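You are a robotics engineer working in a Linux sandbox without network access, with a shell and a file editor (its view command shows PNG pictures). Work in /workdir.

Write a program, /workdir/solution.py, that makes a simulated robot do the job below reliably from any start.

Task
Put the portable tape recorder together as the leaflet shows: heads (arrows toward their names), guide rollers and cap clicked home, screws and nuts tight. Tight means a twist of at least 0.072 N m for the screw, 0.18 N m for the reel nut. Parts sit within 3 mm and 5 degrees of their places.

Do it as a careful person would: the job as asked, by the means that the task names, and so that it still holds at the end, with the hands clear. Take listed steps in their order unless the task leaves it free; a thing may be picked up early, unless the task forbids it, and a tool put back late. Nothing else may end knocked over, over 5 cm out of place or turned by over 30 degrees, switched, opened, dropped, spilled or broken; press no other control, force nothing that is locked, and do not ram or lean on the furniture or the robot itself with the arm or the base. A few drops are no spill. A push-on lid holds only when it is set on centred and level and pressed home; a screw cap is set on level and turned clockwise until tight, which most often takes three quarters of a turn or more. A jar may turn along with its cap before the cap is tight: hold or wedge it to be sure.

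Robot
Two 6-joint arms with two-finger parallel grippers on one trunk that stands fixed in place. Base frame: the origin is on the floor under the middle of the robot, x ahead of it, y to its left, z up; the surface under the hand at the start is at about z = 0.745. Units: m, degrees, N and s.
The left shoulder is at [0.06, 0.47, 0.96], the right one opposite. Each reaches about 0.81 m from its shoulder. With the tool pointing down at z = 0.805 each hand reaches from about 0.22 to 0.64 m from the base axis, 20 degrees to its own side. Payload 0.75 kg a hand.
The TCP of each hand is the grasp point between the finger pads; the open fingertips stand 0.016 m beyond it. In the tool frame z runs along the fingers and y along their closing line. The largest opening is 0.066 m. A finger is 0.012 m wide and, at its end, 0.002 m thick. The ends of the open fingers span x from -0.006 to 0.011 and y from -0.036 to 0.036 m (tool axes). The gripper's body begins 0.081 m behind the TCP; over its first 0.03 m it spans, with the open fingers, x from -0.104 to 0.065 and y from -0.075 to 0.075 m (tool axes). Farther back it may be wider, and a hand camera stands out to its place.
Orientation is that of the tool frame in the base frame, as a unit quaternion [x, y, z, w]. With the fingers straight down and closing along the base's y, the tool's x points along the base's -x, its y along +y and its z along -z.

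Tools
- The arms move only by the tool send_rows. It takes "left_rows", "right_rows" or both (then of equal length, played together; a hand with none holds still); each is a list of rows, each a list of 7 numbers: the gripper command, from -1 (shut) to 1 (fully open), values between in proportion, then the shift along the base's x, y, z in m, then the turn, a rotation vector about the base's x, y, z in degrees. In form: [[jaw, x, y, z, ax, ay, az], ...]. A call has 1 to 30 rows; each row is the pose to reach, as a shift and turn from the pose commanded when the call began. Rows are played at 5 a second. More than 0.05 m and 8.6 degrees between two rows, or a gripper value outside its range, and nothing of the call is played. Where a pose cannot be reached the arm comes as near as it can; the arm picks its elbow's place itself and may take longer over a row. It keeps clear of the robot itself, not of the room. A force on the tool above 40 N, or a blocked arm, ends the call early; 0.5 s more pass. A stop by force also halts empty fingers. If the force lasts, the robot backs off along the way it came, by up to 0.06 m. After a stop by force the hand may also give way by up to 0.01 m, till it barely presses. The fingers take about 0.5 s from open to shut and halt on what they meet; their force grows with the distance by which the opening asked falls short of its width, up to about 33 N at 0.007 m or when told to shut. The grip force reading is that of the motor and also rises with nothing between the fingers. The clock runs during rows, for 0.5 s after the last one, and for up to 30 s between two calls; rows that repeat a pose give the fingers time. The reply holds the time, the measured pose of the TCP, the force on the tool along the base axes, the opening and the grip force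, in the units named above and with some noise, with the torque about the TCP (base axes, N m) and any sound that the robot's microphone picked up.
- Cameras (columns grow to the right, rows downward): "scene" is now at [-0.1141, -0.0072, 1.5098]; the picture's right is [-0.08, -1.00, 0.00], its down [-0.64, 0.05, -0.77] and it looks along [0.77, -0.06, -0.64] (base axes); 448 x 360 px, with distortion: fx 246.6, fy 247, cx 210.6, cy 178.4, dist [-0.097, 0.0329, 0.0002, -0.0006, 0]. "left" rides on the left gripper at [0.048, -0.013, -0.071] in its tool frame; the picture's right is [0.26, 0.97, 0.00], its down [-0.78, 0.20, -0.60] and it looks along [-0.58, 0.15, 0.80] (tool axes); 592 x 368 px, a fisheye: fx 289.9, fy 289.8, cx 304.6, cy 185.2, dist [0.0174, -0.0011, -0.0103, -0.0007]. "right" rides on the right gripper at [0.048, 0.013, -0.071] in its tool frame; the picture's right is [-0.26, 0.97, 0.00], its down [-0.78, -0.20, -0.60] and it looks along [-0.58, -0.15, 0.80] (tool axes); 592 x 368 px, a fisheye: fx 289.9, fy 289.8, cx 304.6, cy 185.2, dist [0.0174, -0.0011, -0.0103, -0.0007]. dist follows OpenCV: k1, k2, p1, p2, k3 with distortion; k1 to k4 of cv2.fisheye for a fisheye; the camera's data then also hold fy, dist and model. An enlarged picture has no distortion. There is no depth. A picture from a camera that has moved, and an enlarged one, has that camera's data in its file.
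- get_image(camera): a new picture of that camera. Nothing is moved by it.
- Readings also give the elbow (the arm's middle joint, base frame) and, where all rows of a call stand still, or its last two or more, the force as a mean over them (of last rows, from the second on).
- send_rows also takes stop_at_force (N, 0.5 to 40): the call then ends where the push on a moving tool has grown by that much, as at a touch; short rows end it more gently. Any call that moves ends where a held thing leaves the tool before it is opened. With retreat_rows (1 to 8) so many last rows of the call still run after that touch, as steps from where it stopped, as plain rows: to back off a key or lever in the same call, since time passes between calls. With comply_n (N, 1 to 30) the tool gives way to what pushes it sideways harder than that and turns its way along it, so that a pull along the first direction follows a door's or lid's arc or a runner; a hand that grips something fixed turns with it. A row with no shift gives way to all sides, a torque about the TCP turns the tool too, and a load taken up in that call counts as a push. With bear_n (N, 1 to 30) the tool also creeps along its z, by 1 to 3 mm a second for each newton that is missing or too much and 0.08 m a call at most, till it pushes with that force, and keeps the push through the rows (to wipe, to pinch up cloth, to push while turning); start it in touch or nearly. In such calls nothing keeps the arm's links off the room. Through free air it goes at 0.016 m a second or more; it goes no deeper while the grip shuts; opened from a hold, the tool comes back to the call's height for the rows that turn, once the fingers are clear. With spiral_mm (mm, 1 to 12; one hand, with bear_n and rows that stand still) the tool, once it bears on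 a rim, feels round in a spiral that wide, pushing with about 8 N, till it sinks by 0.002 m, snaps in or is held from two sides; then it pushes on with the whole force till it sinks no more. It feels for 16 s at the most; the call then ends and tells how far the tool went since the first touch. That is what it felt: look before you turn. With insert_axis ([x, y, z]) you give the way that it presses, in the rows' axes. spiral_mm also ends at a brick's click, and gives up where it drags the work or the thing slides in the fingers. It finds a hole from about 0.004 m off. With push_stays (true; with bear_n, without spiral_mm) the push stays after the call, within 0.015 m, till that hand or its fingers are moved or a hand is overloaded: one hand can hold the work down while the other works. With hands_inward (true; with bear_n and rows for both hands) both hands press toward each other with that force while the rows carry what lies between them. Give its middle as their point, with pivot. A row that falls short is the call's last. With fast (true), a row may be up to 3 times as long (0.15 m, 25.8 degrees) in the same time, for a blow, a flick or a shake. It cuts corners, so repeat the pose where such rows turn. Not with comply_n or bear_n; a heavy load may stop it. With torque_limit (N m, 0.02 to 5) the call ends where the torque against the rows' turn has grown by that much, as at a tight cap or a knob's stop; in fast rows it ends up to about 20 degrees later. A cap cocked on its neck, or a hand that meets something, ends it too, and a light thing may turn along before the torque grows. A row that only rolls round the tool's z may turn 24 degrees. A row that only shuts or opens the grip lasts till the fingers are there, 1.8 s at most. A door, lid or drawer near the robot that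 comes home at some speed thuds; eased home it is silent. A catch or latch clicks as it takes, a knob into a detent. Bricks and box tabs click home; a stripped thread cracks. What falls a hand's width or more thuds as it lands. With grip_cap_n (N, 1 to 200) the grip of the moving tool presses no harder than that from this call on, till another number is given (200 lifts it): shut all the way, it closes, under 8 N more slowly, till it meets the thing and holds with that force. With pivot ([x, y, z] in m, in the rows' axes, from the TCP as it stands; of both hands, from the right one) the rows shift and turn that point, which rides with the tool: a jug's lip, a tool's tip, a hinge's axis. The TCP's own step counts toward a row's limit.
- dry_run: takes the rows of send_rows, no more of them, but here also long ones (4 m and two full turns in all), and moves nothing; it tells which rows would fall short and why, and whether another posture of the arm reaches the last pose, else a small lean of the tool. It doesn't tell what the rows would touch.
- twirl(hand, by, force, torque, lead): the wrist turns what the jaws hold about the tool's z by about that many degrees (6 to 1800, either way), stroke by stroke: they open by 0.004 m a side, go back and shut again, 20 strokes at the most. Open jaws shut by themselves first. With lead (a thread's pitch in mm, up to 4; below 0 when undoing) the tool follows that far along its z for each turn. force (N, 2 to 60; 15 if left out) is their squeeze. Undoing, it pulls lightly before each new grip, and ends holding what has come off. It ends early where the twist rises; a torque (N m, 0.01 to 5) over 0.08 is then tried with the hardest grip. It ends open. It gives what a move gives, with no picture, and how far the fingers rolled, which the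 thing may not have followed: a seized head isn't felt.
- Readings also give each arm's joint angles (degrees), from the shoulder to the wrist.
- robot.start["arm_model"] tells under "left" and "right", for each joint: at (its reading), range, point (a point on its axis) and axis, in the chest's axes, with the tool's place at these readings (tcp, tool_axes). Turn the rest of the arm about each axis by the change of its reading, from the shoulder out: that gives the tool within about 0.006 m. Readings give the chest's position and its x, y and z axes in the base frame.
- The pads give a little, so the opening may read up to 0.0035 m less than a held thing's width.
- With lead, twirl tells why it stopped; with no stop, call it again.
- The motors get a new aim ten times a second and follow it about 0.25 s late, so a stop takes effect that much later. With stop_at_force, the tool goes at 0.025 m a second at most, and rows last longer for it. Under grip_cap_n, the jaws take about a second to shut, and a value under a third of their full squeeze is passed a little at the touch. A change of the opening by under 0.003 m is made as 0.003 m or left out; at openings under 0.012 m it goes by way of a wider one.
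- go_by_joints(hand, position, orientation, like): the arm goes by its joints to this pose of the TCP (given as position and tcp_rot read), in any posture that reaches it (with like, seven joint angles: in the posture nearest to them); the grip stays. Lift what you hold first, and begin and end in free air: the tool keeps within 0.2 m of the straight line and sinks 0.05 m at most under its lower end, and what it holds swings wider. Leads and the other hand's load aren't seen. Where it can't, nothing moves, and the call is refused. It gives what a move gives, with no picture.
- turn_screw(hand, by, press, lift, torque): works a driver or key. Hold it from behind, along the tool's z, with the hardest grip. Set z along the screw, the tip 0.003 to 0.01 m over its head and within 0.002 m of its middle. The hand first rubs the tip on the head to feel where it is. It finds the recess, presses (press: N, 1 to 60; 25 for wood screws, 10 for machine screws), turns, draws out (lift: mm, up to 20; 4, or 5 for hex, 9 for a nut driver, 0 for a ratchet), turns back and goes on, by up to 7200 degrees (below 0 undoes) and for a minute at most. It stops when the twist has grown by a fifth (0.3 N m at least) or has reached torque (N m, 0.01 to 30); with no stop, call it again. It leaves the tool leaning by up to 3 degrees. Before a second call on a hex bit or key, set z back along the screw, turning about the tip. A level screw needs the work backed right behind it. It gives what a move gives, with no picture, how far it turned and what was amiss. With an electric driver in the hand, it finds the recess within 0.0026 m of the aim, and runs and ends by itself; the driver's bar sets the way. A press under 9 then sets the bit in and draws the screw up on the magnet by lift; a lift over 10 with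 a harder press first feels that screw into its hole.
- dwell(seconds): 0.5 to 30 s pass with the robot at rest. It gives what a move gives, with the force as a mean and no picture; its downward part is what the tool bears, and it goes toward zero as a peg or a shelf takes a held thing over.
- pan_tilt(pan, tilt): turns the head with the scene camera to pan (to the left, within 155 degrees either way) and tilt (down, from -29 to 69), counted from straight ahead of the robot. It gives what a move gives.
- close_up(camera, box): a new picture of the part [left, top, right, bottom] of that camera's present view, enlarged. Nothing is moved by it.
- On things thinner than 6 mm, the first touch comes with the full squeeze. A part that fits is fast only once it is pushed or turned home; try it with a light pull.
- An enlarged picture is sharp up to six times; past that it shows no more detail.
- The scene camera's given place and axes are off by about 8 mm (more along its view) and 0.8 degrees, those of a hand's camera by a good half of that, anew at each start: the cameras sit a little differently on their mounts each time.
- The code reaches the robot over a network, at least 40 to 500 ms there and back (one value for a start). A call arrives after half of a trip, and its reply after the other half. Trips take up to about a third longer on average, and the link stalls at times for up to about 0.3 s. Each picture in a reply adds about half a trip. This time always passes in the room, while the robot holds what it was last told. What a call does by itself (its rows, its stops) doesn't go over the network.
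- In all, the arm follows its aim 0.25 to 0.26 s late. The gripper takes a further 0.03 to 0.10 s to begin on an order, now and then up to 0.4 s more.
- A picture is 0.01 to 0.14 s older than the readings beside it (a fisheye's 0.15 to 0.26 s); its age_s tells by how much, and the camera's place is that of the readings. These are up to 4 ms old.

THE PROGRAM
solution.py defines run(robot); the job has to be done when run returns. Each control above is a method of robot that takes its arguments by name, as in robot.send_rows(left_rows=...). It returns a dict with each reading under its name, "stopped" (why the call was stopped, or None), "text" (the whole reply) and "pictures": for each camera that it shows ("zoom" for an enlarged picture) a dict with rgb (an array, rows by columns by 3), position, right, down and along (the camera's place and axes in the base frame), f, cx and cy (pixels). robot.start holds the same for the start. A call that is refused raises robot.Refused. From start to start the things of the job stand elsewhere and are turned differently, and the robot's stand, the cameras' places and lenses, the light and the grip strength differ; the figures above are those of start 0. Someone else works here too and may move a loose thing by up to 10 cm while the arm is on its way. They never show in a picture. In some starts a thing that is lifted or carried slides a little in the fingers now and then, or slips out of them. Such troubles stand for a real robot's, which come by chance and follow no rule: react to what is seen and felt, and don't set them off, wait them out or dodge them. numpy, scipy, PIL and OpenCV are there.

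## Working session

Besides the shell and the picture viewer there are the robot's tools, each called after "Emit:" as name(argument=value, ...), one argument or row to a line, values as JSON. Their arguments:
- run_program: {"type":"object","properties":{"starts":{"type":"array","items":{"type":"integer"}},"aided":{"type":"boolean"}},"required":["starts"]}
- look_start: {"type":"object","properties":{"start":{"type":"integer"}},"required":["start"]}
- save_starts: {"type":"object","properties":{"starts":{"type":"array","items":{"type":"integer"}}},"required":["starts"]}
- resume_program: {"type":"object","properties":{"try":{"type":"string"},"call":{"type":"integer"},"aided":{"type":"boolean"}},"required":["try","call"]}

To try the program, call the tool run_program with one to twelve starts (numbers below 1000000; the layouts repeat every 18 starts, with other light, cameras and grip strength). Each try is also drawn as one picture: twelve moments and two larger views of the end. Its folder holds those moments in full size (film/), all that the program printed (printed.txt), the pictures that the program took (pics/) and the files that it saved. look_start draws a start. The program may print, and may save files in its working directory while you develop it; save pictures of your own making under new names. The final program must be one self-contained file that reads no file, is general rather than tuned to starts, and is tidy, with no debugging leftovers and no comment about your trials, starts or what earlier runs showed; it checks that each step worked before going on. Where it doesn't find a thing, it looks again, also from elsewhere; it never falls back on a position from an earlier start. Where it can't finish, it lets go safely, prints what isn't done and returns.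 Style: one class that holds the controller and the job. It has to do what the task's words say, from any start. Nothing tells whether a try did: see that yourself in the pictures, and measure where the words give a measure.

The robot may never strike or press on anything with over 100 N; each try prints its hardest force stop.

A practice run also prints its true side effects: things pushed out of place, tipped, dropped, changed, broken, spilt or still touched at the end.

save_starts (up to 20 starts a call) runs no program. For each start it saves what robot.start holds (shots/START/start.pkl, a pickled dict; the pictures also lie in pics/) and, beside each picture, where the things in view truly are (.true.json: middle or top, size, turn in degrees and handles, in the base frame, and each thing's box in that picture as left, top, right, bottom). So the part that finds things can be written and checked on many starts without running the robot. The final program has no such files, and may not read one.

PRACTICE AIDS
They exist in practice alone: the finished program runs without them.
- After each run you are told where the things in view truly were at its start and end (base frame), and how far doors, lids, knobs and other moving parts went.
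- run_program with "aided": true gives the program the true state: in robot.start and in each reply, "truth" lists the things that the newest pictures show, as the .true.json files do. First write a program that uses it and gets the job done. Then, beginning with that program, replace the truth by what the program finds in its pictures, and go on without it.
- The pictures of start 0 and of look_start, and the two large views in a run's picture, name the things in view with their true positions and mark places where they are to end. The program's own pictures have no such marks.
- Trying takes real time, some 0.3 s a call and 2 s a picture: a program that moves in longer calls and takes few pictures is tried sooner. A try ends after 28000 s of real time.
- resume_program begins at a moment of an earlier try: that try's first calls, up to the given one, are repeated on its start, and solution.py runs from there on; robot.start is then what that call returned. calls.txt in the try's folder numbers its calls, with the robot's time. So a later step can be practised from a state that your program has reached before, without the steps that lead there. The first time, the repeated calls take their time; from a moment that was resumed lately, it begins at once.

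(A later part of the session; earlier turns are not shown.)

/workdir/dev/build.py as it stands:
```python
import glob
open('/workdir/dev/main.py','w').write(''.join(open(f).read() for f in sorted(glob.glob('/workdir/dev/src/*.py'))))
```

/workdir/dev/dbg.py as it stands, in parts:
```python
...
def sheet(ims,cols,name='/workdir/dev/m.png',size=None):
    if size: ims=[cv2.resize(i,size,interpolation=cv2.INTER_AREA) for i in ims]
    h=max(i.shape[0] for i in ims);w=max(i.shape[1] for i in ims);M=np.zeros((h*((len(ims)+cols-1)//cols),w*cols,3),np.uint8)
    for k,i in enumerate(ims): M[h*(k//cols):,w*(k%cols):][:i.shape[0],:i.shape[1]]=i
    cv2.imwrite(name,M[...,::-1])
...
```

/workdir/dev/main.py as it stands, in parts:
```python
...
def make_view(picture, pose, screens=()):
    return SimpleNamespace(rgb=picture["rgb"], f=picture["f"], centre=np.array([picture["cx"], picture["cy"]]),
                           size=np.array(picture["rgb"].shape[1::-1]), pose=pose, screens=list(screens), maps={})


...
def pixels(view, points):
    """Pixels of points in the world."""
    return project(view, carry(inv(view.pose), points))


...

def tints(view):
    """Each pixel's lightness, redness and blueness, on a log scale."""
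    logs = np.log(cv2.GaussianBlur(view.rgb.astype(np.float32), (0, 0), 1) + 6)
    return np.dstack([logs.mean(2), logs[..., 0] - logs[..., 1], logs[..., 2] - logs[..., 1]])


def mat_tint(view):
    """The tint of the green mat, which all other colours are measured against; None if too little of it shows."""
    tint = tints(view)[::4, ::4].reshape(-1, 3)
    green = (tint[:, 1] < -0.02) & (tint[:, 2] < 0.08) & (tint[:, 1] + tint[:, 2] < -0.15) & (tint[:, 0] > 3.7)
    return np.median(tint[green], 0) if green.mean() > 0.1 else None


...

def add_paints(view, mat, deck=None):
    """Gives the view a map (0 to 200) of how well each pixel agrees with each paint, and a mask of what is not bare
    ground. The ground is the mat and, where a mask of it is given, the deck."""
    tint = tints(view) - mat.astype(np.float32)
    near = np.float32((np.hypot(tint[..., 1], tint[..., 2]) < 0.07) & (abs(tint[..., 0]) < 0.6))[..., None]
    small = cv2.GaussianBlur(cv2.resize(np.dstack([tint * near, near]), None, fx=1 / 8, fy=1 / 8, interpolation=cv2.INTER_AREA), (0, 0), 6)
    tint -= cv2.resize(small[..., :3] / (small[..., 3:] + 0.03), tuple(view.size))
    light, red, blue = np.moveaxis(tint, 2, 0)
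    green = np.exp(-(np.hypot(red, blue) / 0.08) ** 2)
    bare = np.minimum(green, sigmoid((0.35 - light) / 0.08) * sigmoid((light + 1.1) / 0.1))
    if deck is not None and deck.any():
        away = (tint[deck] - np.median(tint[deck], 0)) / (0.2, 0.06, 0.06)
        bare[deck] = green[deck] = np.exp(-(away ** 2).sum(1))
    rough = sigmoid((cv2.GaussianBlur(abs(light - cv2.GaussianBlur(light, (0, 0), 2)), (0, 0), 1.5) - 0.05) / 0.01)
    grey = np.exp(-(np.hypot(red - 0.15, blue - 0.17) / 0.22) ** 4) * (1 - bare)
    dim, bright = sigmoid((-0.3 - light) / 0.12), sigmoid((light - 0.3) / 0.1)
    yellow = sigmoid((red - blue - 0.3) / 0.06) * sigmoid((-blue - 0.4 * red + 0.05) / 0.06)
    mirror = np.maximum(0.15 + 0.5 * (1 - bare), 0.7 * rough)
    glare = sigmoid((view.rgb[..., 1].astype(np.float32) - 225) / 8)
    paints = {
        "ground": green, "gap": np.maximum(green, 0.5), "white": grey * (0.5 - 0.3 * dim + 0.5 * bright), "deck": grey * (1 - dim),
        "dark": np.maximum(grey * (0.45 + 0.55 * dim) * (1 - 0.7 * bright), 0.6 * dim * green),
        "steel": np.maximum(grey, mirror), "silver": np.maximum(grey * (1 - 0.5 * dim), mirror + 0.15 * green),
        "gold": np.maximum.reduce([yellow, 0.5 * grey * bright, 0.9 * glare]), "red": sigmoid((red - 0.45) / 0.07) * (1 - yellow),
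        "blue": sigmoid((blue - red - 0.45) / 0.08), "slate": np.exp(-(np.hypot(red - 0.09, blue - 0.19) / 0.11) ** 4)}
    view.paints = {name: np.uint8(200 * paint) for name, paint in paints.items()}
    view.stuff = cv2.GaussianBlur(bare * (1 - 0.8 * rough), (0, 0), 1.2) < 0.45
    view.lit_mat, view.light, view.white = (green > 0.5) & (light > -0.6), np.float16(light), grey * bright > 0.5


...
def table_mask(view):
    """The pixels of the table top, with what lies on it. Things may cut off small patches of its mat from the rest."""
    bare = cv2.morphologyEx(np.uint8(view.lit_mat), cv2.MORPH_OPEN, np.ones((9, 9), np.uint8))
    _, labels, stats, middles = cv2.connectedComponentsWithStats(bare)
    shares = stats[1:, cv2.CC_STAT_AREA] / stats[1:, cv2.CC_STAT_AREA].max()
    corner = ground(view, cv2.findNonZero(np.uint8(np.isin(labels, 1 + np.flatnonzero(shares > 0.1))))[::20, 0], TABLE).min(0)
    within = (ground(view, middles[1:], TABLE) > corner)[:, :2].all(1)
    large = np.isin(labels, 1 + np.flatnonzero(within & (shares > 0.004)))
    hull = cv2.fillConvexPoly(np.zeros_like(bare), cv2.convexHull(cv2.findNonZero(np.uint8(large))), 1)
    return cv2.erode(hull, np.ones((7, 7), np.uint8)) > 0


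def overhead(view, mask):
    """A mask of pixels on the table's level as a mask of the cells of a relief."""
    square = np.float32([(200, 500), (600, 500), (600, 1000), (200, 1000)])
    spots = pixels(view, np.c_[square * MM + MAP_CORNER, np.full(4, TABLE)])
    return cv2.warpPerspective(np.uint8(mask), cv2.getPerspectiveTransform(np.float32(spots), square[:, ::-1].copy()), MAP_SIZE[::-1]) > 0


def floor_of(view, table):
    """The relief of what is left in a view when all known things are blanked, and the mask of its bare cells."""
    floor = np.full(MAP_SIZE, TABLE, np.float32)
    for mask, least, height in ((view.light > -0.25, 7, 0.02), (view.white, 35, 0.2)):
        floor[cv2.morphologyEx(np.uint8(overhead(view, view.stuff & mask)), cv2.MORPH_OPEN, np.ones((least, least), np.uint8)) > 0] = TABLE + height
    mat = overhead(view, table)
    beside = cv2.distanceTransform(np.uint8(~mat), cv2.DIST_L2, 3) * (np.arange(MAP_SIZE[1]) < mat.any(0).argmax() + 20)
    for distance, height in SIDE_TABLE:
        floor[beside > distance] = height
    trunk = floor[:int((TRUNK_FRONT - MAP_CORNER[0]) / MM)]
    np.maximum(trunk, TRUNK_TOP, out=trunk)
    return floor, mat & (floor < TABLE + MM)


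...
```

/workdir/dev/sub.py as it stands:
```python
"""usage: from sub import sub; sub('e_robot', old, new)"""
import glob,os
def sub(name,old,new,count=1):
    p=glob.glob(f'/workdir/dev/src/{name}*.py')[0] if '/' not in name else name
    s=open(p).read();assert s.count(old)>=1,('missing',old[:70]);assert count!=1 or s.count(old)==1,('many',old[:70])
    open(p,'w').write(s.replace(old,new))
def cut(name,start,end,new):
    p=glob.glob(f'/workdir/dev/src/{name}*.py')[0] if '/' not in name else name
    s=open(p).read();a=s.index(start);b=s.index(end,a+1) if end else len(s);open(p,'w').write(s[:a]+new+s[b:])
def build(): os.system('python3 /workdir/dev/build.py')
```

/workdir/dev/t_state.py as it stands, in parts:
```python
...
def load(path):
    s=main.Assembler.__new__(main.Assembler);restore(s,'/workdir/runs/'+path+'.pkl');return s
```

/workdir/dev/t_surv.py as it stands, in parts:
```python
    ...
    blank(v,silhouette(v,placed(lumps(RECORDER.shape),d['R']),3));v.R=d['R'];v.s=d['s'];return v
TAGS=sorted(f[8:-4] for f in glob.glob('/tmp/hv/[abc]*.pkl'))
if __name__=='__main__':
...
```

View /workdir/dev/m.png

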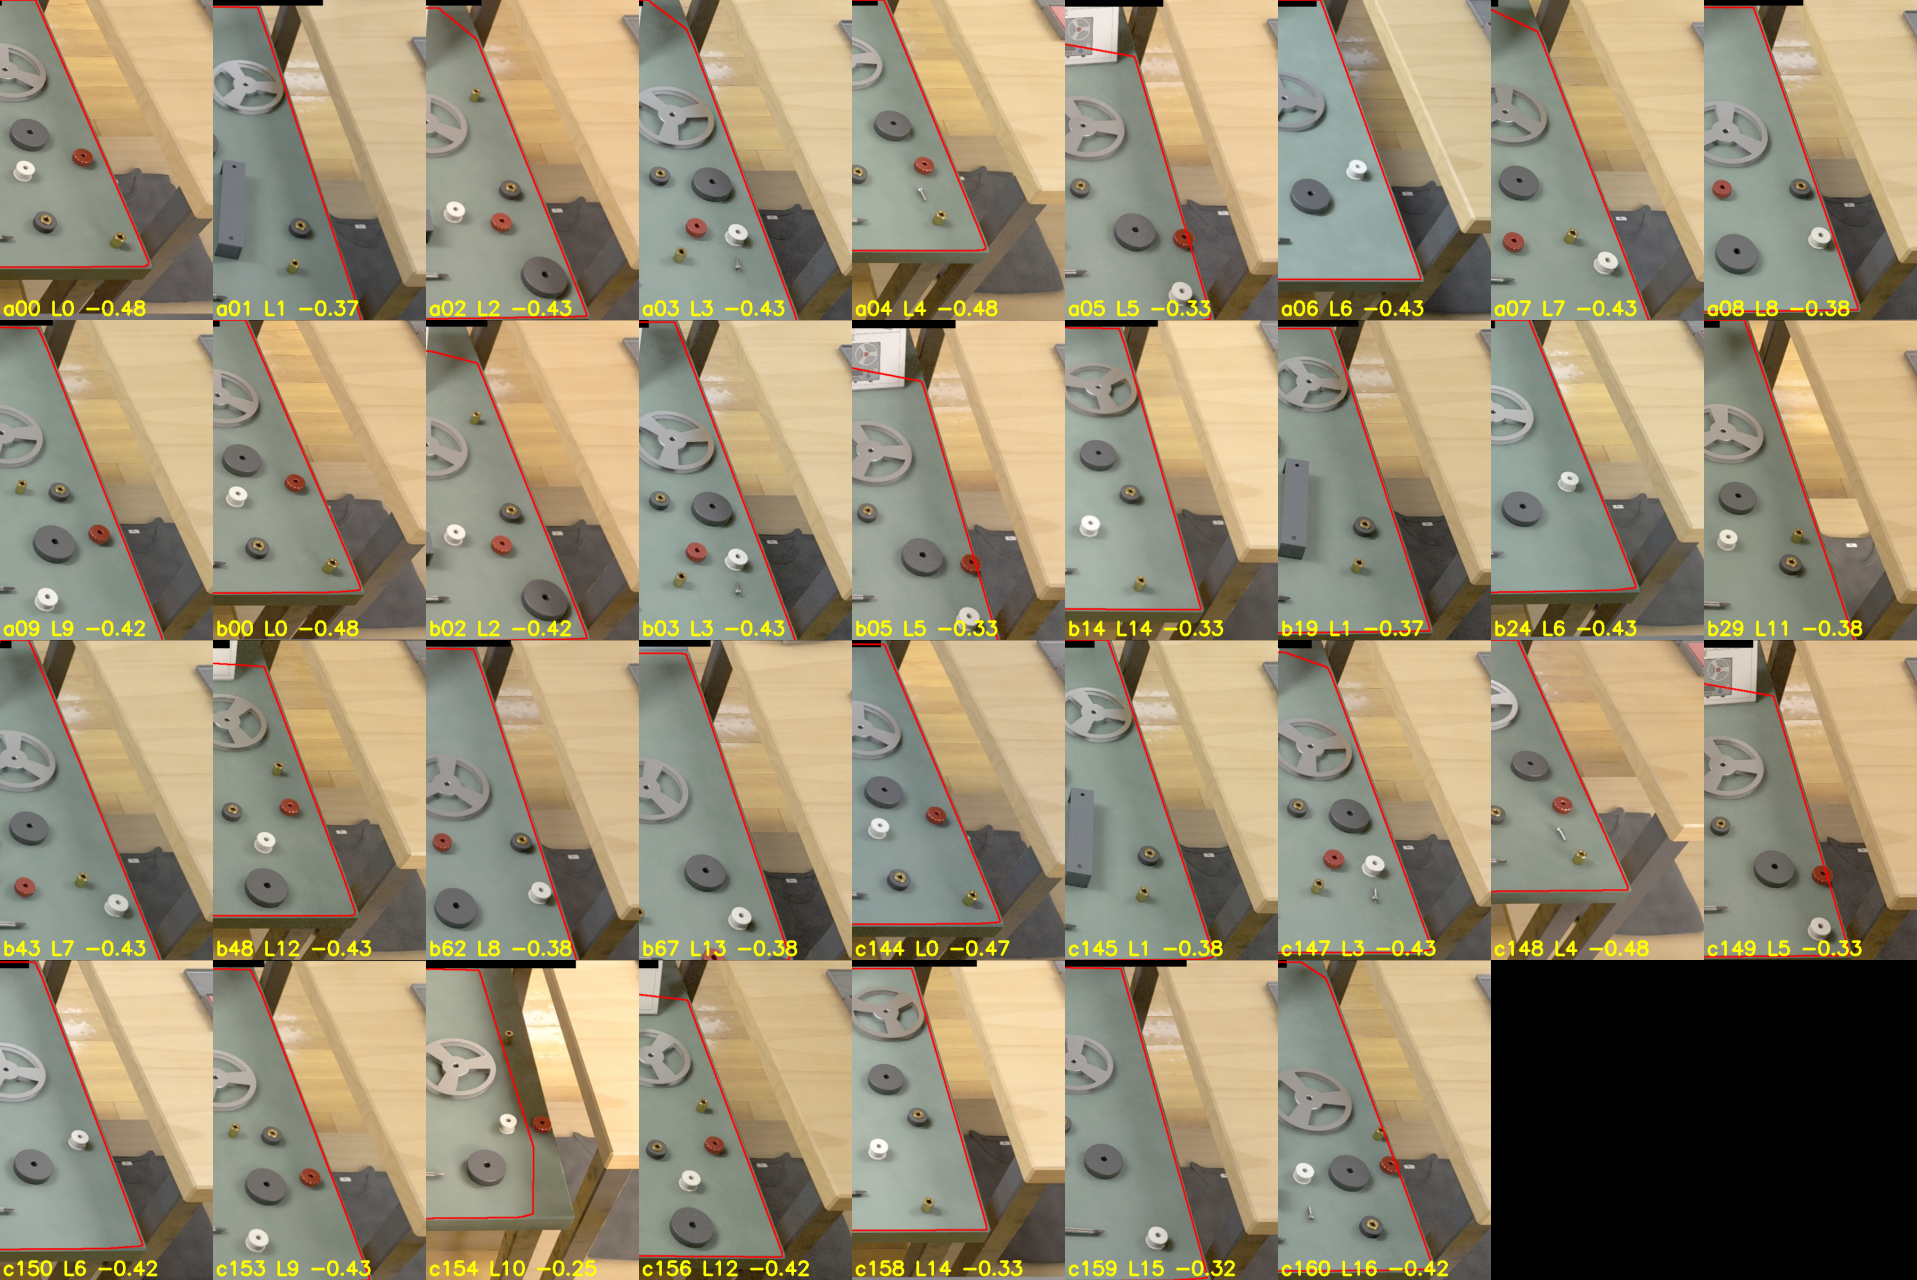

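```bash
cd /workdir/dev; cp -r src /workdir/dev/src_029; cat > e1.py <<'E'
from sub import *
sub('c_vision','''def add_paints(view, mat, deck=None):''','''def deep_shadows(tint):
    """The drift of the mat's tint in shadows that are wide and deep. They join the lit mat without a sharp edge."""
    small = cv2.resize(tint, None, fx=1 / 4, fy=1 / 4, interpolation=cv2.INTER_AREA)
    light, red, blue = np.moveaxis(small, 2, 0)
    smooth = cv2.morphologyEx(cv2.medianBlur(small, 3), cv2.MORPH_GRADIENT, np.ones((3, 3), np.uint8)).max(2) < 0.2
    smooth = cv2.morphologyEx(np.uint8(smooth & (red + blue < 0.1) & (light < 0.3)), cv2.MORPH_OPEN, np.ones((3, 3), np.uint8))
    labels, lit = cv2.connectedComponents(smooth, connectivity=4)[1], (np.hypot(red, blue) < 0.07) & (light > -0.6)
    mat = (np.bincount(labels.ravel(), lit.ravel()) > 0.4 * np.bincount(labels.ravel()))[labels] & (smooth > 0)
    deep = cv2.morphologyEx(np.uint8(mat & (np.hypot(red, blue) > 0.12) & (light < -0.5)), cv2.MORPH_OPEN, np.ones((5, 5), np.uint8))
    around = cv2.GaussianBlur(np.float32(cv2.dilate(deep, np.ones((21, 21), np.uint8))), (0, 0), 2)[..., None]
    field = cv2.GaussianBlur(np.dstack([small * mat[..., None], mat]).astype(np.float32), (0, 0), 3)
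    return cv2.resize(around * field[..., :3] / (field[..., 3:] + 1e-3), tint.shape[1::-1])


def add_paints(view, mat, deck=None):''')
sub('c_vision','''    light, red, blue = np.moveaxis(tint, 2, 0)
    green =''','''    tint -= deep_shadows(tint)
    light, red, blue = np.moveaxis(tint, 2, 0)
    green =''')
build()
E
python3 e1.py; cat > t_shade.py <<'E'
from dbg import *
_d=main.deep_shadows;D=[0]
def ds(t): D[0]=_d(t);return D[0]
main.deep_shadows=ds
ims=[]
for f in sorted(glob.glob('/tmp/hv/[abc]*.pkl')):
    d=pickle.load(open(f,'rb'));v=make_view(d,d['pose']);add_paints(v,mat_tint(v));T=table_mask(v)
    a=(D[0][...,0]<-.4).sum()
    if a:
        print(f,a);im=(np.sqrt(v.rgb/255)*255).astype(np.uint8);cv2.drawContours(im,cv2.findContours(np.uint8(T),0,1)[0],-1,(255,0,0),2);cv2.drawContours(im,cv2.findContours(np.uint8(D[0][...,0]<-.4),0,1)[0],-1,(0,0,255),2);cv2.putText(im,f[8:-4],(5,590),0,1.2,(255,255,0),3);ims.append(im)
        if '154' in f: ims.append(np.dstack([v.lit_mat*255,v.stuff*255,np.uint8(v.paints['ground'])]).astype(np.uint8))
sheet(ims,2,size=(960,346))
E
python3 t_shade.py
```

```text
/tmp/hv/a02.pkl 9244
/tmp/hv/a07.pkl 7146
```

```bash
cd /workdir/dev; cp m.png m0.png; cat > t_shade2.py <<'E'
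from dbg import *
_d=main.deep_shadows;D=[0]
def ds(t): D[0]=t.copy();return _d(t)
main.deep_shadows=ds
d=pickle.load(open('/tmp/hv/c154.pkl','rb'));v=make_view(d,d['pose']);add_paints(v,mat_tint(v))
small=cv2.resize(D[0],None,fx=.25,fy=.25,interpolation=cv2.INTER_AREA)
for y in (25,55,65,110): print(y);print(small[y,296:345:2].T)
g=cv2.morphologyEx(cv2.medianBlur(small, 3), cv2.MORPH_GRADIENT, np.ones((3, 3), np.uint8)).max(2)
sheet([cv2.resize(np.dstack([np.uint8((g*500).clip(0,255))]*3)[:140,230:380],None,fx=4,fy=4,interpolation=0),cv2.imread('m0.png')[...,::-1][:,::2][::1]],2)
E
python3 t_shade2.py
```

```text
25
[[ 0.01 -0.09 -0.2  -0.31 -0.49 -0.79 -0.92 -0.98 -0.96 -0.94 -0.95 -0.84  1.09  1.05  1.1   1.1   1.06  1.02  1.02  0.96 -0.33 -0.31  0.27  0.82  0.82]
 [-0.01 -0.01 -0.01  0.02  0.05  0.1   0.15  0.19  0.21  0.19  0.24  0.34  0.04  0.07  0.03  0.03  0.05  0.08  0.08  0.09  0.44  0.45  0.34  0.21  0.21]
 [ 0.01  0.   -0.02 -0.03 -0.06 -0.16 -0.23 -0.29 -0.26 -0.32 -0.3  -0.36  0.07  0.02  0.07  0.08  0.05  0.    0.01  0.   -0.4  -0.41 -0.34 -0.23 -0.22]]
55
[[-0.03 -0.05 -0.2  -0.44  0.6  -0.29 -0.33 -0.46 -0.82 -1.01 -1.07 -1.1  -1.07 -1.   -0.99 -0.73  0.75  0.74  0.75  0.74  0.73  0.72  0.7   0.68  0.19]
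 [-0.   -0.01  0.01  0.14  0.16  0.06  0.05  0.06  0.15  0.18  0.2   0.21  0.21  0.21  0.23  0.34  0.32  0.33  0.32  0.31  0.31  0.31  0.32  0.33  0.38]
 [ 0.02  0.03  0.01 -0.03  0.08  0.02 -0.02 -0.06 -0.2  -0.34 -0.38 -0.46 -0.43 -0.32 -0.36 -0.47 -0.44 -0.44 -0.41 -0.4  -0.4  -0.41 -0.43 -0.44 -0.47]]
65
[[-0.01  0.03  0.02  0.05  0.02 -0.05 -0.14 -0.28 -0.46 -0.84 -1.06 -1.15 -1.19 -1.24 -1.17 -1.2  -1.21  0.44  0.42  0.4   0.36  0.29  0.3   0.3   0.29]
 [ 0.01  0.   -0.01 -0.01 -0.01 -0.01  0.    0.    0.01  0.09  0.17  0.17  0.22  0.24  0.24  0.25  0.26  0.41  0.42  0.43  0.45  0.47  0.47  0.47  0.48]
 [ 0.03  0.02  0.01  0.01  0.01 -0.01 -0.   -0.03 -0.05 -0.19 -0.31 -0.45 -0.45 -0.47 -0.41 -0.45 -0.47 -0.33 -0.33 -0.35 -0.42 -0.45 -0.46 -0.48 -0.44]]
110
[[ 0.13  0.1   0.06  0.06  0.06  0.06  0.07  0.09  0.07  0.04 -0.01 -0.05 -0.12 -0.21 -0.31 -0.34 -0.34 -0.34 -0.36 -0.33 -0.33 -0.33 -0.23 -0.37 -0.63]
 [-0.    0.   -0.01 -0.01 -0.01 -0.02 -0.02 -0.02 -0.02 -0.01 -0.01  0.    0.01  0.04  0.04  0.05  0.06  0.06  0.06  0.05  0.06  0.06  0.05  0.21  0.33]
 [ 0.01  0.01 -0.    0.01  0.    0.01  0.01  0.01  0.    0.01 -0.01 -0.01 -0.02 -0.05 -0.07 -0.07 -0.08 -0.07 -0.08 -0.08 -0.07 -0.07 -0.06  0.09 -0.22]]
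```

```bash
cd /workdir/dev; cat > e1.py <<'E'
from sub import *
cut('c_vision','''    light, red, blue = np.moveaxis(small, 2, 0)
    smooth''','''    around = cv2''','''    light, red, blue = np.moveaxis(small, 2, 0)
    steps, cast = cv2.morphologyEx(cv2.medianBlur(small, 3), cv2.MORPH_GRADIENT, np.ones((3, 3), np.uint8)), np.hypot(red, blue)
    smooth = opened((steps < (0.45, 0.2, 0.25)).all(2) & (red + blue < 0.1) & (cast < 0.07 + 0.5 * np.maximum(-light, 0)), 3)
    labels = cv2.connectedComponents(np.uint8(smooth), connectivity=4)[1]
    mat = smooth & (np.bincount(labels.ravel(), (cast < 0.07).ravel()) > 0.4 * np.bincount(labels.ravel()))[labels]
    deep = np.uint8(opened(mat & (cast > 0.12) & (light < -0.5), 5))
''')
sub('c_vision','''def tints(view):''','''def opened(mask, size):
    """A mask without its parts that are narrower than so many pixels."""
    return cv2.morphologyEx(np.uint8(mask), cv2.MORPH_OPEN, np.ones((size, size), np.uint8)) > 0


def tints(view):''')
sub('c_vision','''cv2.morphologyEx(np.uint8(view.lit_mat), cv2.MORPH_OPEN, np.ones((9, 9), np.uint8))''','''np.uint8(opened(view.lit_mat, 9))''')
sub('c_vision','''floor[cv2.morphologyEx(np.uint8(overhead(view, view.stuff & mask)), cv2.MORPH_OPEN, np.ones((least, least), np.uint8)) > 0] = ''','''floor[opened(overhead(view, view.stuff & mask), least)] = ''')
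build()
E
cat sub.py; python3 e1.py; sed -n '/^def deep_shadows/,/^def add_paints/p' main.py; python3 t_shade.py
```

```text
"""usage: from sub import sub; sub('e_robot', old, new)"""
import glob,os
def sub(name,old,new,count=1):
    p=glob.glob(f'/workdir/dev/src/{name}*.py')[0] if '/' not in name else name
    s=open(p).read();assert s.count(old)>=1,('missing',old[:70]);assert count!=1 or s.count(old)==1,('many',old[:70])
    open(p,'w').write(s.replace(old,new))
def cut(name,start,end,new):
    p=glob.glob(f'/workdir/dev/src/{name}*.py')[0] if '/' not in name else name
    s=open(p).read();a=s.index(start);b=s.index(end,a+1) if end else len(s);open(p,'w').write(s[:a]+new+s[b:])
def build(): os.system('python3 /workdir/dev/build.py')
def deep_shadows(tint):
    """The drift of the mat's tint in shadows that are wide and deep. They join the lit mat without a sharp edge."""
    small = cv2.resize(tint, None, fx=1 / 4, fy=1 / 4, interpolation=cv2.INTER_AREA)
    light, red, blue = np.moveaxis(small, 2, 0)
    steps, cast = cv2.morphologyEx(cv2.medianBlur(small, 3), cv2.MORPH_GRADIENT, np.ones((3, 3), np.uint8)), np.hypot(red, blue)
    smooth = opened((steps < (0.45, 0.2, 0.25)).all(2) & (red + blue < 0.1) & (cast < 0.07 + 0.5 * np.maximum(-light, 0)), 3)
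    labels = cv2.connectedComponents(np.uint8(smooth), connectivity=4)[1]
    mat = smooth & (np.bincount(labels.ravel(), (cast < 0.07).ravel()) > 0.4 * np.bincount(labels.ravel()))[labels]
    deep = np.uint8(opened(mat & (cast > 0.12) & (light < -0.5), 5))
    around = cv2.GaussianBlur(np.float32(cv2.dilate(deep, np.ones((21, 21), np.uint8))), (0, 0), 2)[..., None]
    field = cv2.GaussianBlur(np.dstack([small * mat[..., None], mat]).astype(np.float32), (0, 0), 3)
    return cv2.resize(around * field[..., :3] / (field[..., 3:] + 1e-3), tint.shape[1::-1])


def add_paints(view, mat, deck=None):
/tmp/hv/a02.pkl 10008
/tmp/hv/a07.pkl 9646
/tmp/hv/b02.pkl 10860
/tmp/hv/b29.pkl 2838
/tmp/hv/c147.pkl 6754
/tmp/hv/c154.pkl 36035
/tmp/hv/c160.pkl 3291
```

```bash
cd /workdir/dev; cat src/f_job.py
```

```text
    # ---- bringing a held part onto its seat

    def over(self, seat, goal, height):
        """The tool's pose that holds the part so high (mm) over its goal; on its way in, over the hole that it passes."""
        aside, mouth = np.zeros(2), seat.pose @ shift(z=seat.clear)
        for thing in self.things:
            if thing.seat and thing.name == seat.through and height > seat.clear - 3:
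                aside = 0.7 * (thing.pose @ inv(thing.seat.pose) @ mouth - mouth)[:2, 3] / MM
        return self.recorder() @ shift(*aside, height) @ goal @ inv(self.held.pose)

    def height_above(self, hand, goal):
        """How far (mm) the held part is above its goal."""
        return (self.tool(hand) @ self.held.pose - self.recorder() @ goal)[2, 3] / MM

    def sight_both(self, hand, seat, loose):
        view = self.look(hand)
        self.sight_held(view, loose)
        self.sight_recorder(view)
        for thing in self.things:
            if thing.seat and thing.name == seat.through:
                self.measure(view, thing)

    def offer(self, hand, seat, goal):
        """Holds the part in line with its seat, just clear of the pin or hole."""
        self.travel(hand, self.over(seat, goal, seat.clear + 20))
        self.offered = SimpleNamespace(thing=self.held, seat=seat, pose=shift(z=seat.rest) @ goal, hand=hand)
        for loose, height, within in ((True, 7, 1), (False, 3, 0.5)):
            self.sight_both(hand, seat, loose)
            self.settle(hand, self.over(seat, goal, seat.clear + height), within, 6)

    def slide(self, hand, seat, goal):
        """Lowers the held part to where it rests. Caught at the mouth, it circles; farther down, it is pushed harder."""
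        radii, pushes = [1.2, 2.2, 3], [6, 10, 15]
        for depth in (0.5, 2.8):
            self.creep(hand, self.over(seat, goal, max(seat.clear - depth, seat.rest)), 0.6, 4)
        while (height := self.height_above(hand, goal)) > seat.rest + 1:
            self.check_grip(hand, self.held)
            self.follow(hand, line(self.over(seat, goal, height), self.over(seat, goal, max(height - 5, seat.rest - 3)), 2))
            now = self.height_above(hand, goal)
            if now > max(height - 1.5, seat.rest + 1):
                if now > seat.clear - 4 and radii:
                    circle = disc(radii.pop(0), corners=8)
                    self.follow(hand, [shift(*spot) @ self.over(seat, goal, now - 1) for spot in (*circle / 2, *circle, (0, 0))], pushes=3)
                elif now <= seat.clear - 4 and pushes:
                    self.follow(hand, [self.over(seat, goal, now - 1)] * 3, pushes=pushes.pop(0))
                else:
                    return now < seat.rest + 3.5
        return True

    def press(self, hand, most):
        """Pushes straight down ever harder, till a snap is heard."""
        aim = self.tool(hand)
        for push in np.linspace(10, most, 5):
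            if self.snapped or self.follow(hand, [aim] * 3, pushes=push - np.array([4, 2, 0])):
                break
            aim[2, 3] = self.tool(hand)[2, 3]
        self.follow(hand, [self.tool(hand)] * 2)
        return self.snapped

    def press_in(self, hand, seat, goal):
        """Presses the held part into its catch, setting it straight before each push; False if it stands on the rim."""
        for most in (26, 30, 34):
            self.sight_both(hand, seat, most > 26)
            if most > 26 and self.height_above(hand, goal) > seat.clear - 2:
                return False
            self.settle(hand, self.over(seat, goal, min(self.height_above(hand, goal), seat.rest)), 0.7, 4)
            self.held.latched = self.press(hand, most)
            if self.held.latched:
                break
        if self.held.latched and self.held.kind.period == 360:
            self.sight_both(hand, seat, True)
            self.follow(hand, [self.over(seat, goal, self.height_above(hand, goal))] * 4, pushes=(4, 4, 8, 12))
        return True

    def swing(self, hand, seat, by, drop=0, push=0):
        """Turns the gripped part about its seat's axis."""
        start, centre = self.tool(hand), (self.recorder() @ seat.pose)[:3, 3]
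        shares = np.linspace(0, 1, int(abs(by) / 8) + 3)[1:]
        self.follow(hand, [shift(z=-drop * share) @ swung(start, centre, by * share) for share in shares], pushes=push)

    def insert(self, seat):
        """Fetches a part and slides it onto its seat; there it is clicked in, or started on its thread."""
        hand, goal = self.fetch(seat)
        thing, self.snapped = self.held, False
        clicks = seat.task == "click" and (thing.kind.period < 360 or abs(yaw_of(goal)) < 15)
        for _ in range(3):
            self.offer(hand, seat, goal)
            if self.slide(hand, seat, goal) and (not clicks or self.press_in(hand, seat, goal)):
                break
            self.lift(hand, seat.clear + 5 - self.height_above(hand, goal))
        else:
            raise Mishap(f"the {seat.name} does not go onto its place")
        if seat.task == "screw":
            self.swing(hand, seat, -50, 1, 4)
        self.follow(hand, [self.tool(hand)])
        self.release(hand)
        thing.pose, thing.seat = inv(self.recorder()) @ thing.pose, seat
        self.inspect(hand, thing)
        self.leg, self.offered, self.barred = None, None, []

    # ---- working on a part that is on its seat

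    def height_of(self, thing):
        return (thing.pose - thing.seat.pose)[2, 3] / MM

    def upright(self, thing):
        """The pose in the world that a fitted part has when it stands straight on its seat."""
        yaw = yaw_of(thing.pose) * (thing.kind.period > 90)
        return self.recorder() @ thing.seat.pose @ shift(z=self.height_of(thing)) @ turn("z", yaw)

    def measure(self, view, thing):
        """Measures how a part sits on its seat; False if it does not show there."""
        part, guess, loose = thing.kind, self.upright(thing), 1.5 if thing.name == "head cover" else 0.5
        self.restated(view, thing)
        found = fit(view, part.shape, guess, spread((loose, loose, 2), (loose ** -1, loose ** -1, 5)), 4)
        if thing.seat.task == "click" and part.period == 360 and not thing.latched:
            self.paint(view, view.hand)
            found = find(view, part, [np.eye(4)], guess[:3, 3], 0.002, ((1, 1, 2), (5, 5, 6)), 2)
        pose = inv(self.recorder()) @ found.pose
        shows = (found.score > (0.25 if thing.name == "screw" or thing.latched else 0.42)
                 and np.linalg.norm((pose - thing.seat.pose)[:2, 3]) < 4 * MM and tilt_of(pose) < 14)
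        if shows:
            thing.pose = pose
        return shows

    def inspect(self, hand, thing):
        """Looks at a part on its seat. One that is not there is struck off."""
        view = self.look(hand)
        self.sight_recorder(view)
        if not self.measure(view, thing):
            self.offered = SimpleNamespace(thing=thing, seat=thing.seat, pose=thing.pose, hand=hand)
            self.things = [other for other in self.things if other is not thing]
            raise Mishap(f"the {thing.name} does not show on its place")

    def plan_stroke(self, thing, pose, penalty):
        stroke = best_stroke(thing.kind, pose, self.reliefs(thing), penalty, thing.kind.period < 90)
        if not np.isfinite(stroke.cost):
            raise Mishap(f"the {thing.name} cannot be gripped on its place")
        return stroke

    def clasp(self, thing, stroke):
        """Grips a fitted part."""
        hand = stroke.hand
        self.travel(hand, shift(z=22) @ self.upright(thing) @ stroke.grasp, min(thing.kind.width + 9, 66))
        self.inspect(hand, thing)
        self.settle(hand, shift(z=8) @ self.upright(thing) @ stroke.grasp, 0.8)
        self.settle(hand, self.upright(thing) @ stroke.grasp, 0.7, 4)
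        self.grip(hand, 0)
        self.check_grip(hand, thing)

    def unclasp(self, hand, thing):
        self.grip(hand, min(thing.kind.width + 9, 66))
        self.lift(hand, 22)
        self.inspect(hand, thing)

    def set_home(self, thing):
        """Sees that a loosely fitting part is all the way down."""
        if self.height_of(thing) > 2.5:
            stroke = self.plan_stroke(thing, self.upright(thing), abs(TURNS))
            self.clasp(thing, stroke)
            self.follow(stroke.hand, line(self.tool(stroke.hand), shift(z=-self.height_of(thing)) @ self.tool(stroke.hand), 1), pushes=6)
            thing.pose[2, 3] = thing.seat.pose[2, 3] + MM
            self.unclasp(stroke.hand, thing)
        if self.height_of(thing) > 2.8:
            raise Mishap(f"the {thing.name} does not go all the way down")

    def aim_head(self, thing):
        """Turns a head's arrow toward its name, or as far that way as the hand can; once there, presses it home."""
        left = abs(wrapped(yaw_of(thing.pose) + TURNS))
        stroke = self.plan_stroke(thing, self.upright(thing), left / 40 + 2 * (left > 7) + abs(TURNS) / 500)
        self.clasp(thing, stroke)
        left, self.snapped = wrapped(yaw_of(thing.pose) + stroke.by), False
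        by = stroke.by - left * (abs(left) < 12)
        self.swing(stroke.hand, thing.seat, by + np.sign(by), 0, 2)
        thing.pose = thing.pose @ turn("z", by)
        if abs(left) < 12 and not thing.latched and self.press(stroke.hand, 32):
            thing.latched, thing.pose[2, 3] = True, thing.seat.pose[2, 3]
        self.unclasp(stroke.hand, thing)

    def push_home(self, thing):
        """Presses on a part from above with the fingertips."""
        gap = 14 if thing.name == "guide roller" else 1
        top = shift(z=corners_of(thing.kind.shape)[:, 2].max() / MM)
        grasps = tools_for((top @ turn("z", np.arange(0, 360, 10)))[:, None], LEANS, 0.01).reshape(-1, 4, 4)
        tools = shift(z=2) @ self.upright(thing) @ grasps
        costs = np.array([tool_costs(hand, tools, self.reliefs(), gap, push=CLICK) for hand in HANDS])
        if not np.isfinite(costs.min()):
            raise Mishap(f"the top of the {thing.name} is out of reach")
        hand, grasp, self.snapped = HANDS[costs.min(1).argmin()], grasps[costs.min(0).argmin()], False
        self.travel(hand, shift(z=20) @ self.upright(thing) @ grasp, 40)
        self.inspect(hand, thing)
        self.settle(hand, shift(z=4) @ self.upright(thing) @ grasp, 0.8, gap=gap)
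        self.creep(hand, shift(z=-2) @ self.upright(thing) @ grasp, 0.8)
        if self.press(hand, 22 if thing.latched else 37):
            thing.latched, thing.pose[2, 3] = True, thing.seat.pose[2, 3]
        self.lift(hand, 22)
        self.grip(hand, 40)
        self.inspect(hand, thing)

    def click(self, thing):
        """Sees that a part is clicked home, and that a head's arrow points at its name. A part that stays down after
        two of the hardest pushes is home, even if its snap was not heard."""
        head, twists, pushes = thing.kind.period == 360, 0, 0
        while twists + pushes < 6:
            askew = abs(wrapped(yaw_of(thing.pose))) * head
            thing.latched |= pushes > 1 and askew < 10 and self.height_of(thing) < 1.5
            aimed = askew < (2.5 if twists < 2 else 4)
            if thing.latched and aimed and (pushes or head * tilt_of(thing.pose) < 2):
                return
            if thing.latched and not aimed or head and not thing.latched and (askew > 10 or twists < pushes):
                self.aim_head(thing)
                twists += 1
            else:
                self.push_home(thing)
                pushes += 1
        raise Mishap(f"the {thing.name} does not click home")

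    def twist_on(self, hand, seat):
        """The clockwise twist (N m) that the hand exerts about a seat's axis."""
        lever = self.tool(hand)[:3, 3] - (self.recorder() @ seat.pose)[:3, 3]
        return (self.reply[hand + "_moment"] + np.cross(lever, self.reply[hand + "_ft_force"]))[2]

    def tighten(self, thing):
        """Turns a screw or nut clockwise, stroke by stroke, till it is down and the fingers slip on it or roll off it.
        If they never tell so, it has been turned on well past the length of its thread."""
        seat, (lowest, slip) = thing.seat, (0.9, 0.15) if thing.name == "screw" else (0, 0.26)
        stroke = self.plan_stroke(thing, self.recorder() @ seat.pose, np.where(TURNS < 0, 200 / abs(TURNS + 0.01), np.inf))
        hand, angles = stroke.hand, np.linspace(0, stroke.by, 2 * int(-stroke.by / 16) + 3)

        def tool(angle, up=0):
            return shift(z=up + max(lowest - self.height_of(thing), 0)) @ self.upright(thing) @ turn("z", angle) @ stroke.grasp

        self.clasp(thing, stroke)
        advance, left, stiff = -stroke.by / 360 * seat.pitch, seat.rest + 2, 0
        for count in itertools.count(1):
            left = min(left, self.height_of(thing) + 2.5)
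            thing.pose[2, 3] -= np.clip(self.height_of(thing), 0, advance) * MM
            lost = self.follow(hand, [tool(angle) for angle in angles[1:]], 0, pushes=2)
            if self.holds(hand, thing):
                left, stiff = left - advance, (stiff + 1) * (self.twist_on(hand, seat) > slip and self.height_of(thing) < 1.5)
            elif lost and self.height_of(thing) < 0.7 and np.degrees(np.linalg.norm(apart(tool(0), self.tool(hand))[3:])) > -stroke.by / 2:
                left, stiff = left - advance / 2, stiff + 0.5
            if left < 0 or stiff > 2 or count * advance > seat.rest + 5:
                break
            self.glide(hand, [tool(angle, 5) for angle in angles[::-2]] + [tool(0, 3)] * 2, thing.kind.width + 12, fast=True)
            if count % 4 == 0:
                self.inspect(hand, thing)
            self.creep(hand, tool(0), 1, 3)
        self.unclasp(hand, thing)
        if self.height_of(thing) > 2 or not stiff and (left > 0 or thing.name == "reel nut"):
            raise Mishap(f"the {thing.name} is not tight yet")

    # ---- bringing the recorder within reach

    def berth(self):
        """A pose nearer to the robot and square to it, to which only loose parts are in the recorder's way; None if there is none."""
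        here = self.recorder()
        fixed = [body for thing in self.things if thing.name in CLUTTER for body in placed(thing.kind.shape, thing.pose)]
        relief, way = reliefs_of(self.floor, fixed)[1], -unit(here[:2, 3])
        for length in np.arange(np.clip(np.hypot(*here[:2, 3]) / MM - 520, 25, 130), 5, -5):
            berth = shift(*way * length) @ here @ turn("z", -wrapped(yaw_of(here), 90))
            outline = carry(berth, level(np.vstack([np.linspace((-150, y), (150, y), 60) for y in (-117, 105)]), 0))
            if np.percentile(heights_at(relief, outline), 90) < TABLE + 3 * MM:
                return berth
        return None

    def clear_way(self, berth):
        """Sets aside the parts that the recorder would run into, or come too near to."""
        case = np.vstack([level(oblong(-150, 150, -117, 105), z) for z in (-69, 4)])
        swept = lump(np.vstack([carry(self.recorder(), case), carry(berth, case)]))
        arrived = reliefs_of(self.floor * 0, placed(RECORDER.shape, shift(x=-20) @ berth))[2]
        for thing in [thing for thing in self.things if thing.name in KINDS and not thing.seat]:
            if heights_at(arrived, carry(thing.pose, footprint(thing.kind))).any():
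                later = reliefs_of(self.floor, self.scenery(thing) + swept)
                spots = np.concatenate(parking_poses(thing.kind, later[0], self.bare))
                for _ in range(3):
                    leg = first_leg(thing.kind, thing.pose, spots, grasp_costs(thing.kind, spots, later), self.reliefs(thing))
                    if np.isfinite(leg.cost) and self.take(thing, leg):
                        self.put_down(leg.hand, leg.end)
                        break
        self.leg = None

    def tow(self, berth):
        """Draws the recorder along the table with both hands, by a pair of its pins."""
        pins = pin_grasps(self.recorder(), self.reliefs())
        if not np.isfinite(pins.cost):
            raise Mishap("the recorder's pins are out of reach")
        for hand, grasp in pins.grasps.items():
            self.travel(hand, shift(z=30) @ self.recorder() @ grasp, 24, hand == HANDS[0])
            self.sight_recorder(self.look(hand))
            self.settle(hand, self.recorder() @ grasp, 1, 5)
            self.grip(hand, 0)
            if self.gap(hand) < 2:
                raise Mishap("the pin is not between the fingers")
        ways = {hand: ((berth - self.recorder()) @ grasp)[:3, 3] for hand, grasp in pins.grasps.items()}
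        self.play({hand: [frame(origin=share * (way + TOW_LAG * unit(way))) @ tool_at(hand, self.arms[hand].aim)
                          for share in np.linspace(0, 1, 31)[1:]] for hand, way in ways.items()})
        for hand in HANDS:
            self.follow(hand, [self.tool(hand)])
        for hand in HANDS:
            self.grip(hand, 24)
            self.lift(hand, 35)

    def draw_nearer(self):
        """Brings the recorder's seats within easy reach, as far as there is room."""
        for _ in range(4):
            berth = None if within_reach(self.recorder(), self.floor) else self.berth()
            if berth is None:
                break
            self.clear_way(berth)
            self.tow(berth)
            self.survey()
        self.moored = True

    # ---- the job

    def next_seat(self):
        """The first seat in the leaflet's order that needs work. Screws and nuts are started in pairs, then tightened."""
        for step in LEAFLET:
            unfinished = [seat for seat in step if not (self.thing_on(seat) and self.thing_on(seat).done)]
            if unfinished:
                return min(unfinished, key=lambda seat: seat.task == "screw" and bool(self.thing_on(seat)))
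        return None

    def advance(self, seat):
        thing = self.thing_on(seat)
        if thing:
            {"set": self.set_home, "click": self.click, "screw": self.tighten}[seat.task](thing)
            thing.done = True
        elif self.moored:
            self.insert(seat)
        else:
            self.draw_nearer()

    def let_go(self):
        """Puts what is held back where it was taken, and opens and raises the hands."""
        if self.held and self.holds(self.leg.hand, self.held):
            self.offered = None
            with suppress(Mishap):
                self.lift(self.leg.hand, 40)
                self.put_down(self.leg.hand, self.leg.start)
        self.things, self.held = [thing for thing in self.things if thing is not self.held], None
        for hand in HANDS:
            if not self.arms[hand].parked:
                self.grip(hand, min(self.gap(hand) + 10, 66))
                self.follow(hand, line(self.tool(hand), shift(z=30) @ self.tool(hand), 7))

    def recover(self):
        """Frees the hands and takes stock. A part that was lost over its seat may have landed on it."""
        self.let_go()
        self.barred += [self.leg] * bool(self.leg)
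        offered, self.offered, self.leg = self.offered, None, None
        if offered:
            thing = offered.thing
            thing.seat, thing.pose = offered.seat, offered.pose
            self.things = [other for other in self.things if other is not thing] + [thing]
            with suppress(Mishap):
                self.hover(offered.hand, self.pose_of(thing)[:3, 3], backs=(70, 100))
                self.inspect(offered.hand, thing)
            self.offered = None
        self.survey()

    def run(self):
        """Works through the leaflet. After a mishap it takes stock and goes on from what it then finds."""
        self.reply = self.robot.pan_tilt(pan=0, tilt=48)
        mishaps, shaken = Counter(), True
        while (seat := self.next_seat()) and mishaps[id(seat)] < 8:
            try:
                if shaken:
                    self.recover()
                else:
                    self.advance(seat)
                shaken = False
            except (Mishap, self.robot.Refused, ValueError) as mishap:
                print(f"{seat.name}: {mishap}")
                mishaps[id(seat)] += 1
                shaken = True
        if self.next_seat():
            self.let_go()
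            print("Not done:", ", ".join(seat.name for seat in SEATS if not (self.thing_on(seat) and self.thing_on(seat).done)))
        for hand in HANDS:
            self.park(hand)


def run(robot):
    Assembler(robot).run()
```

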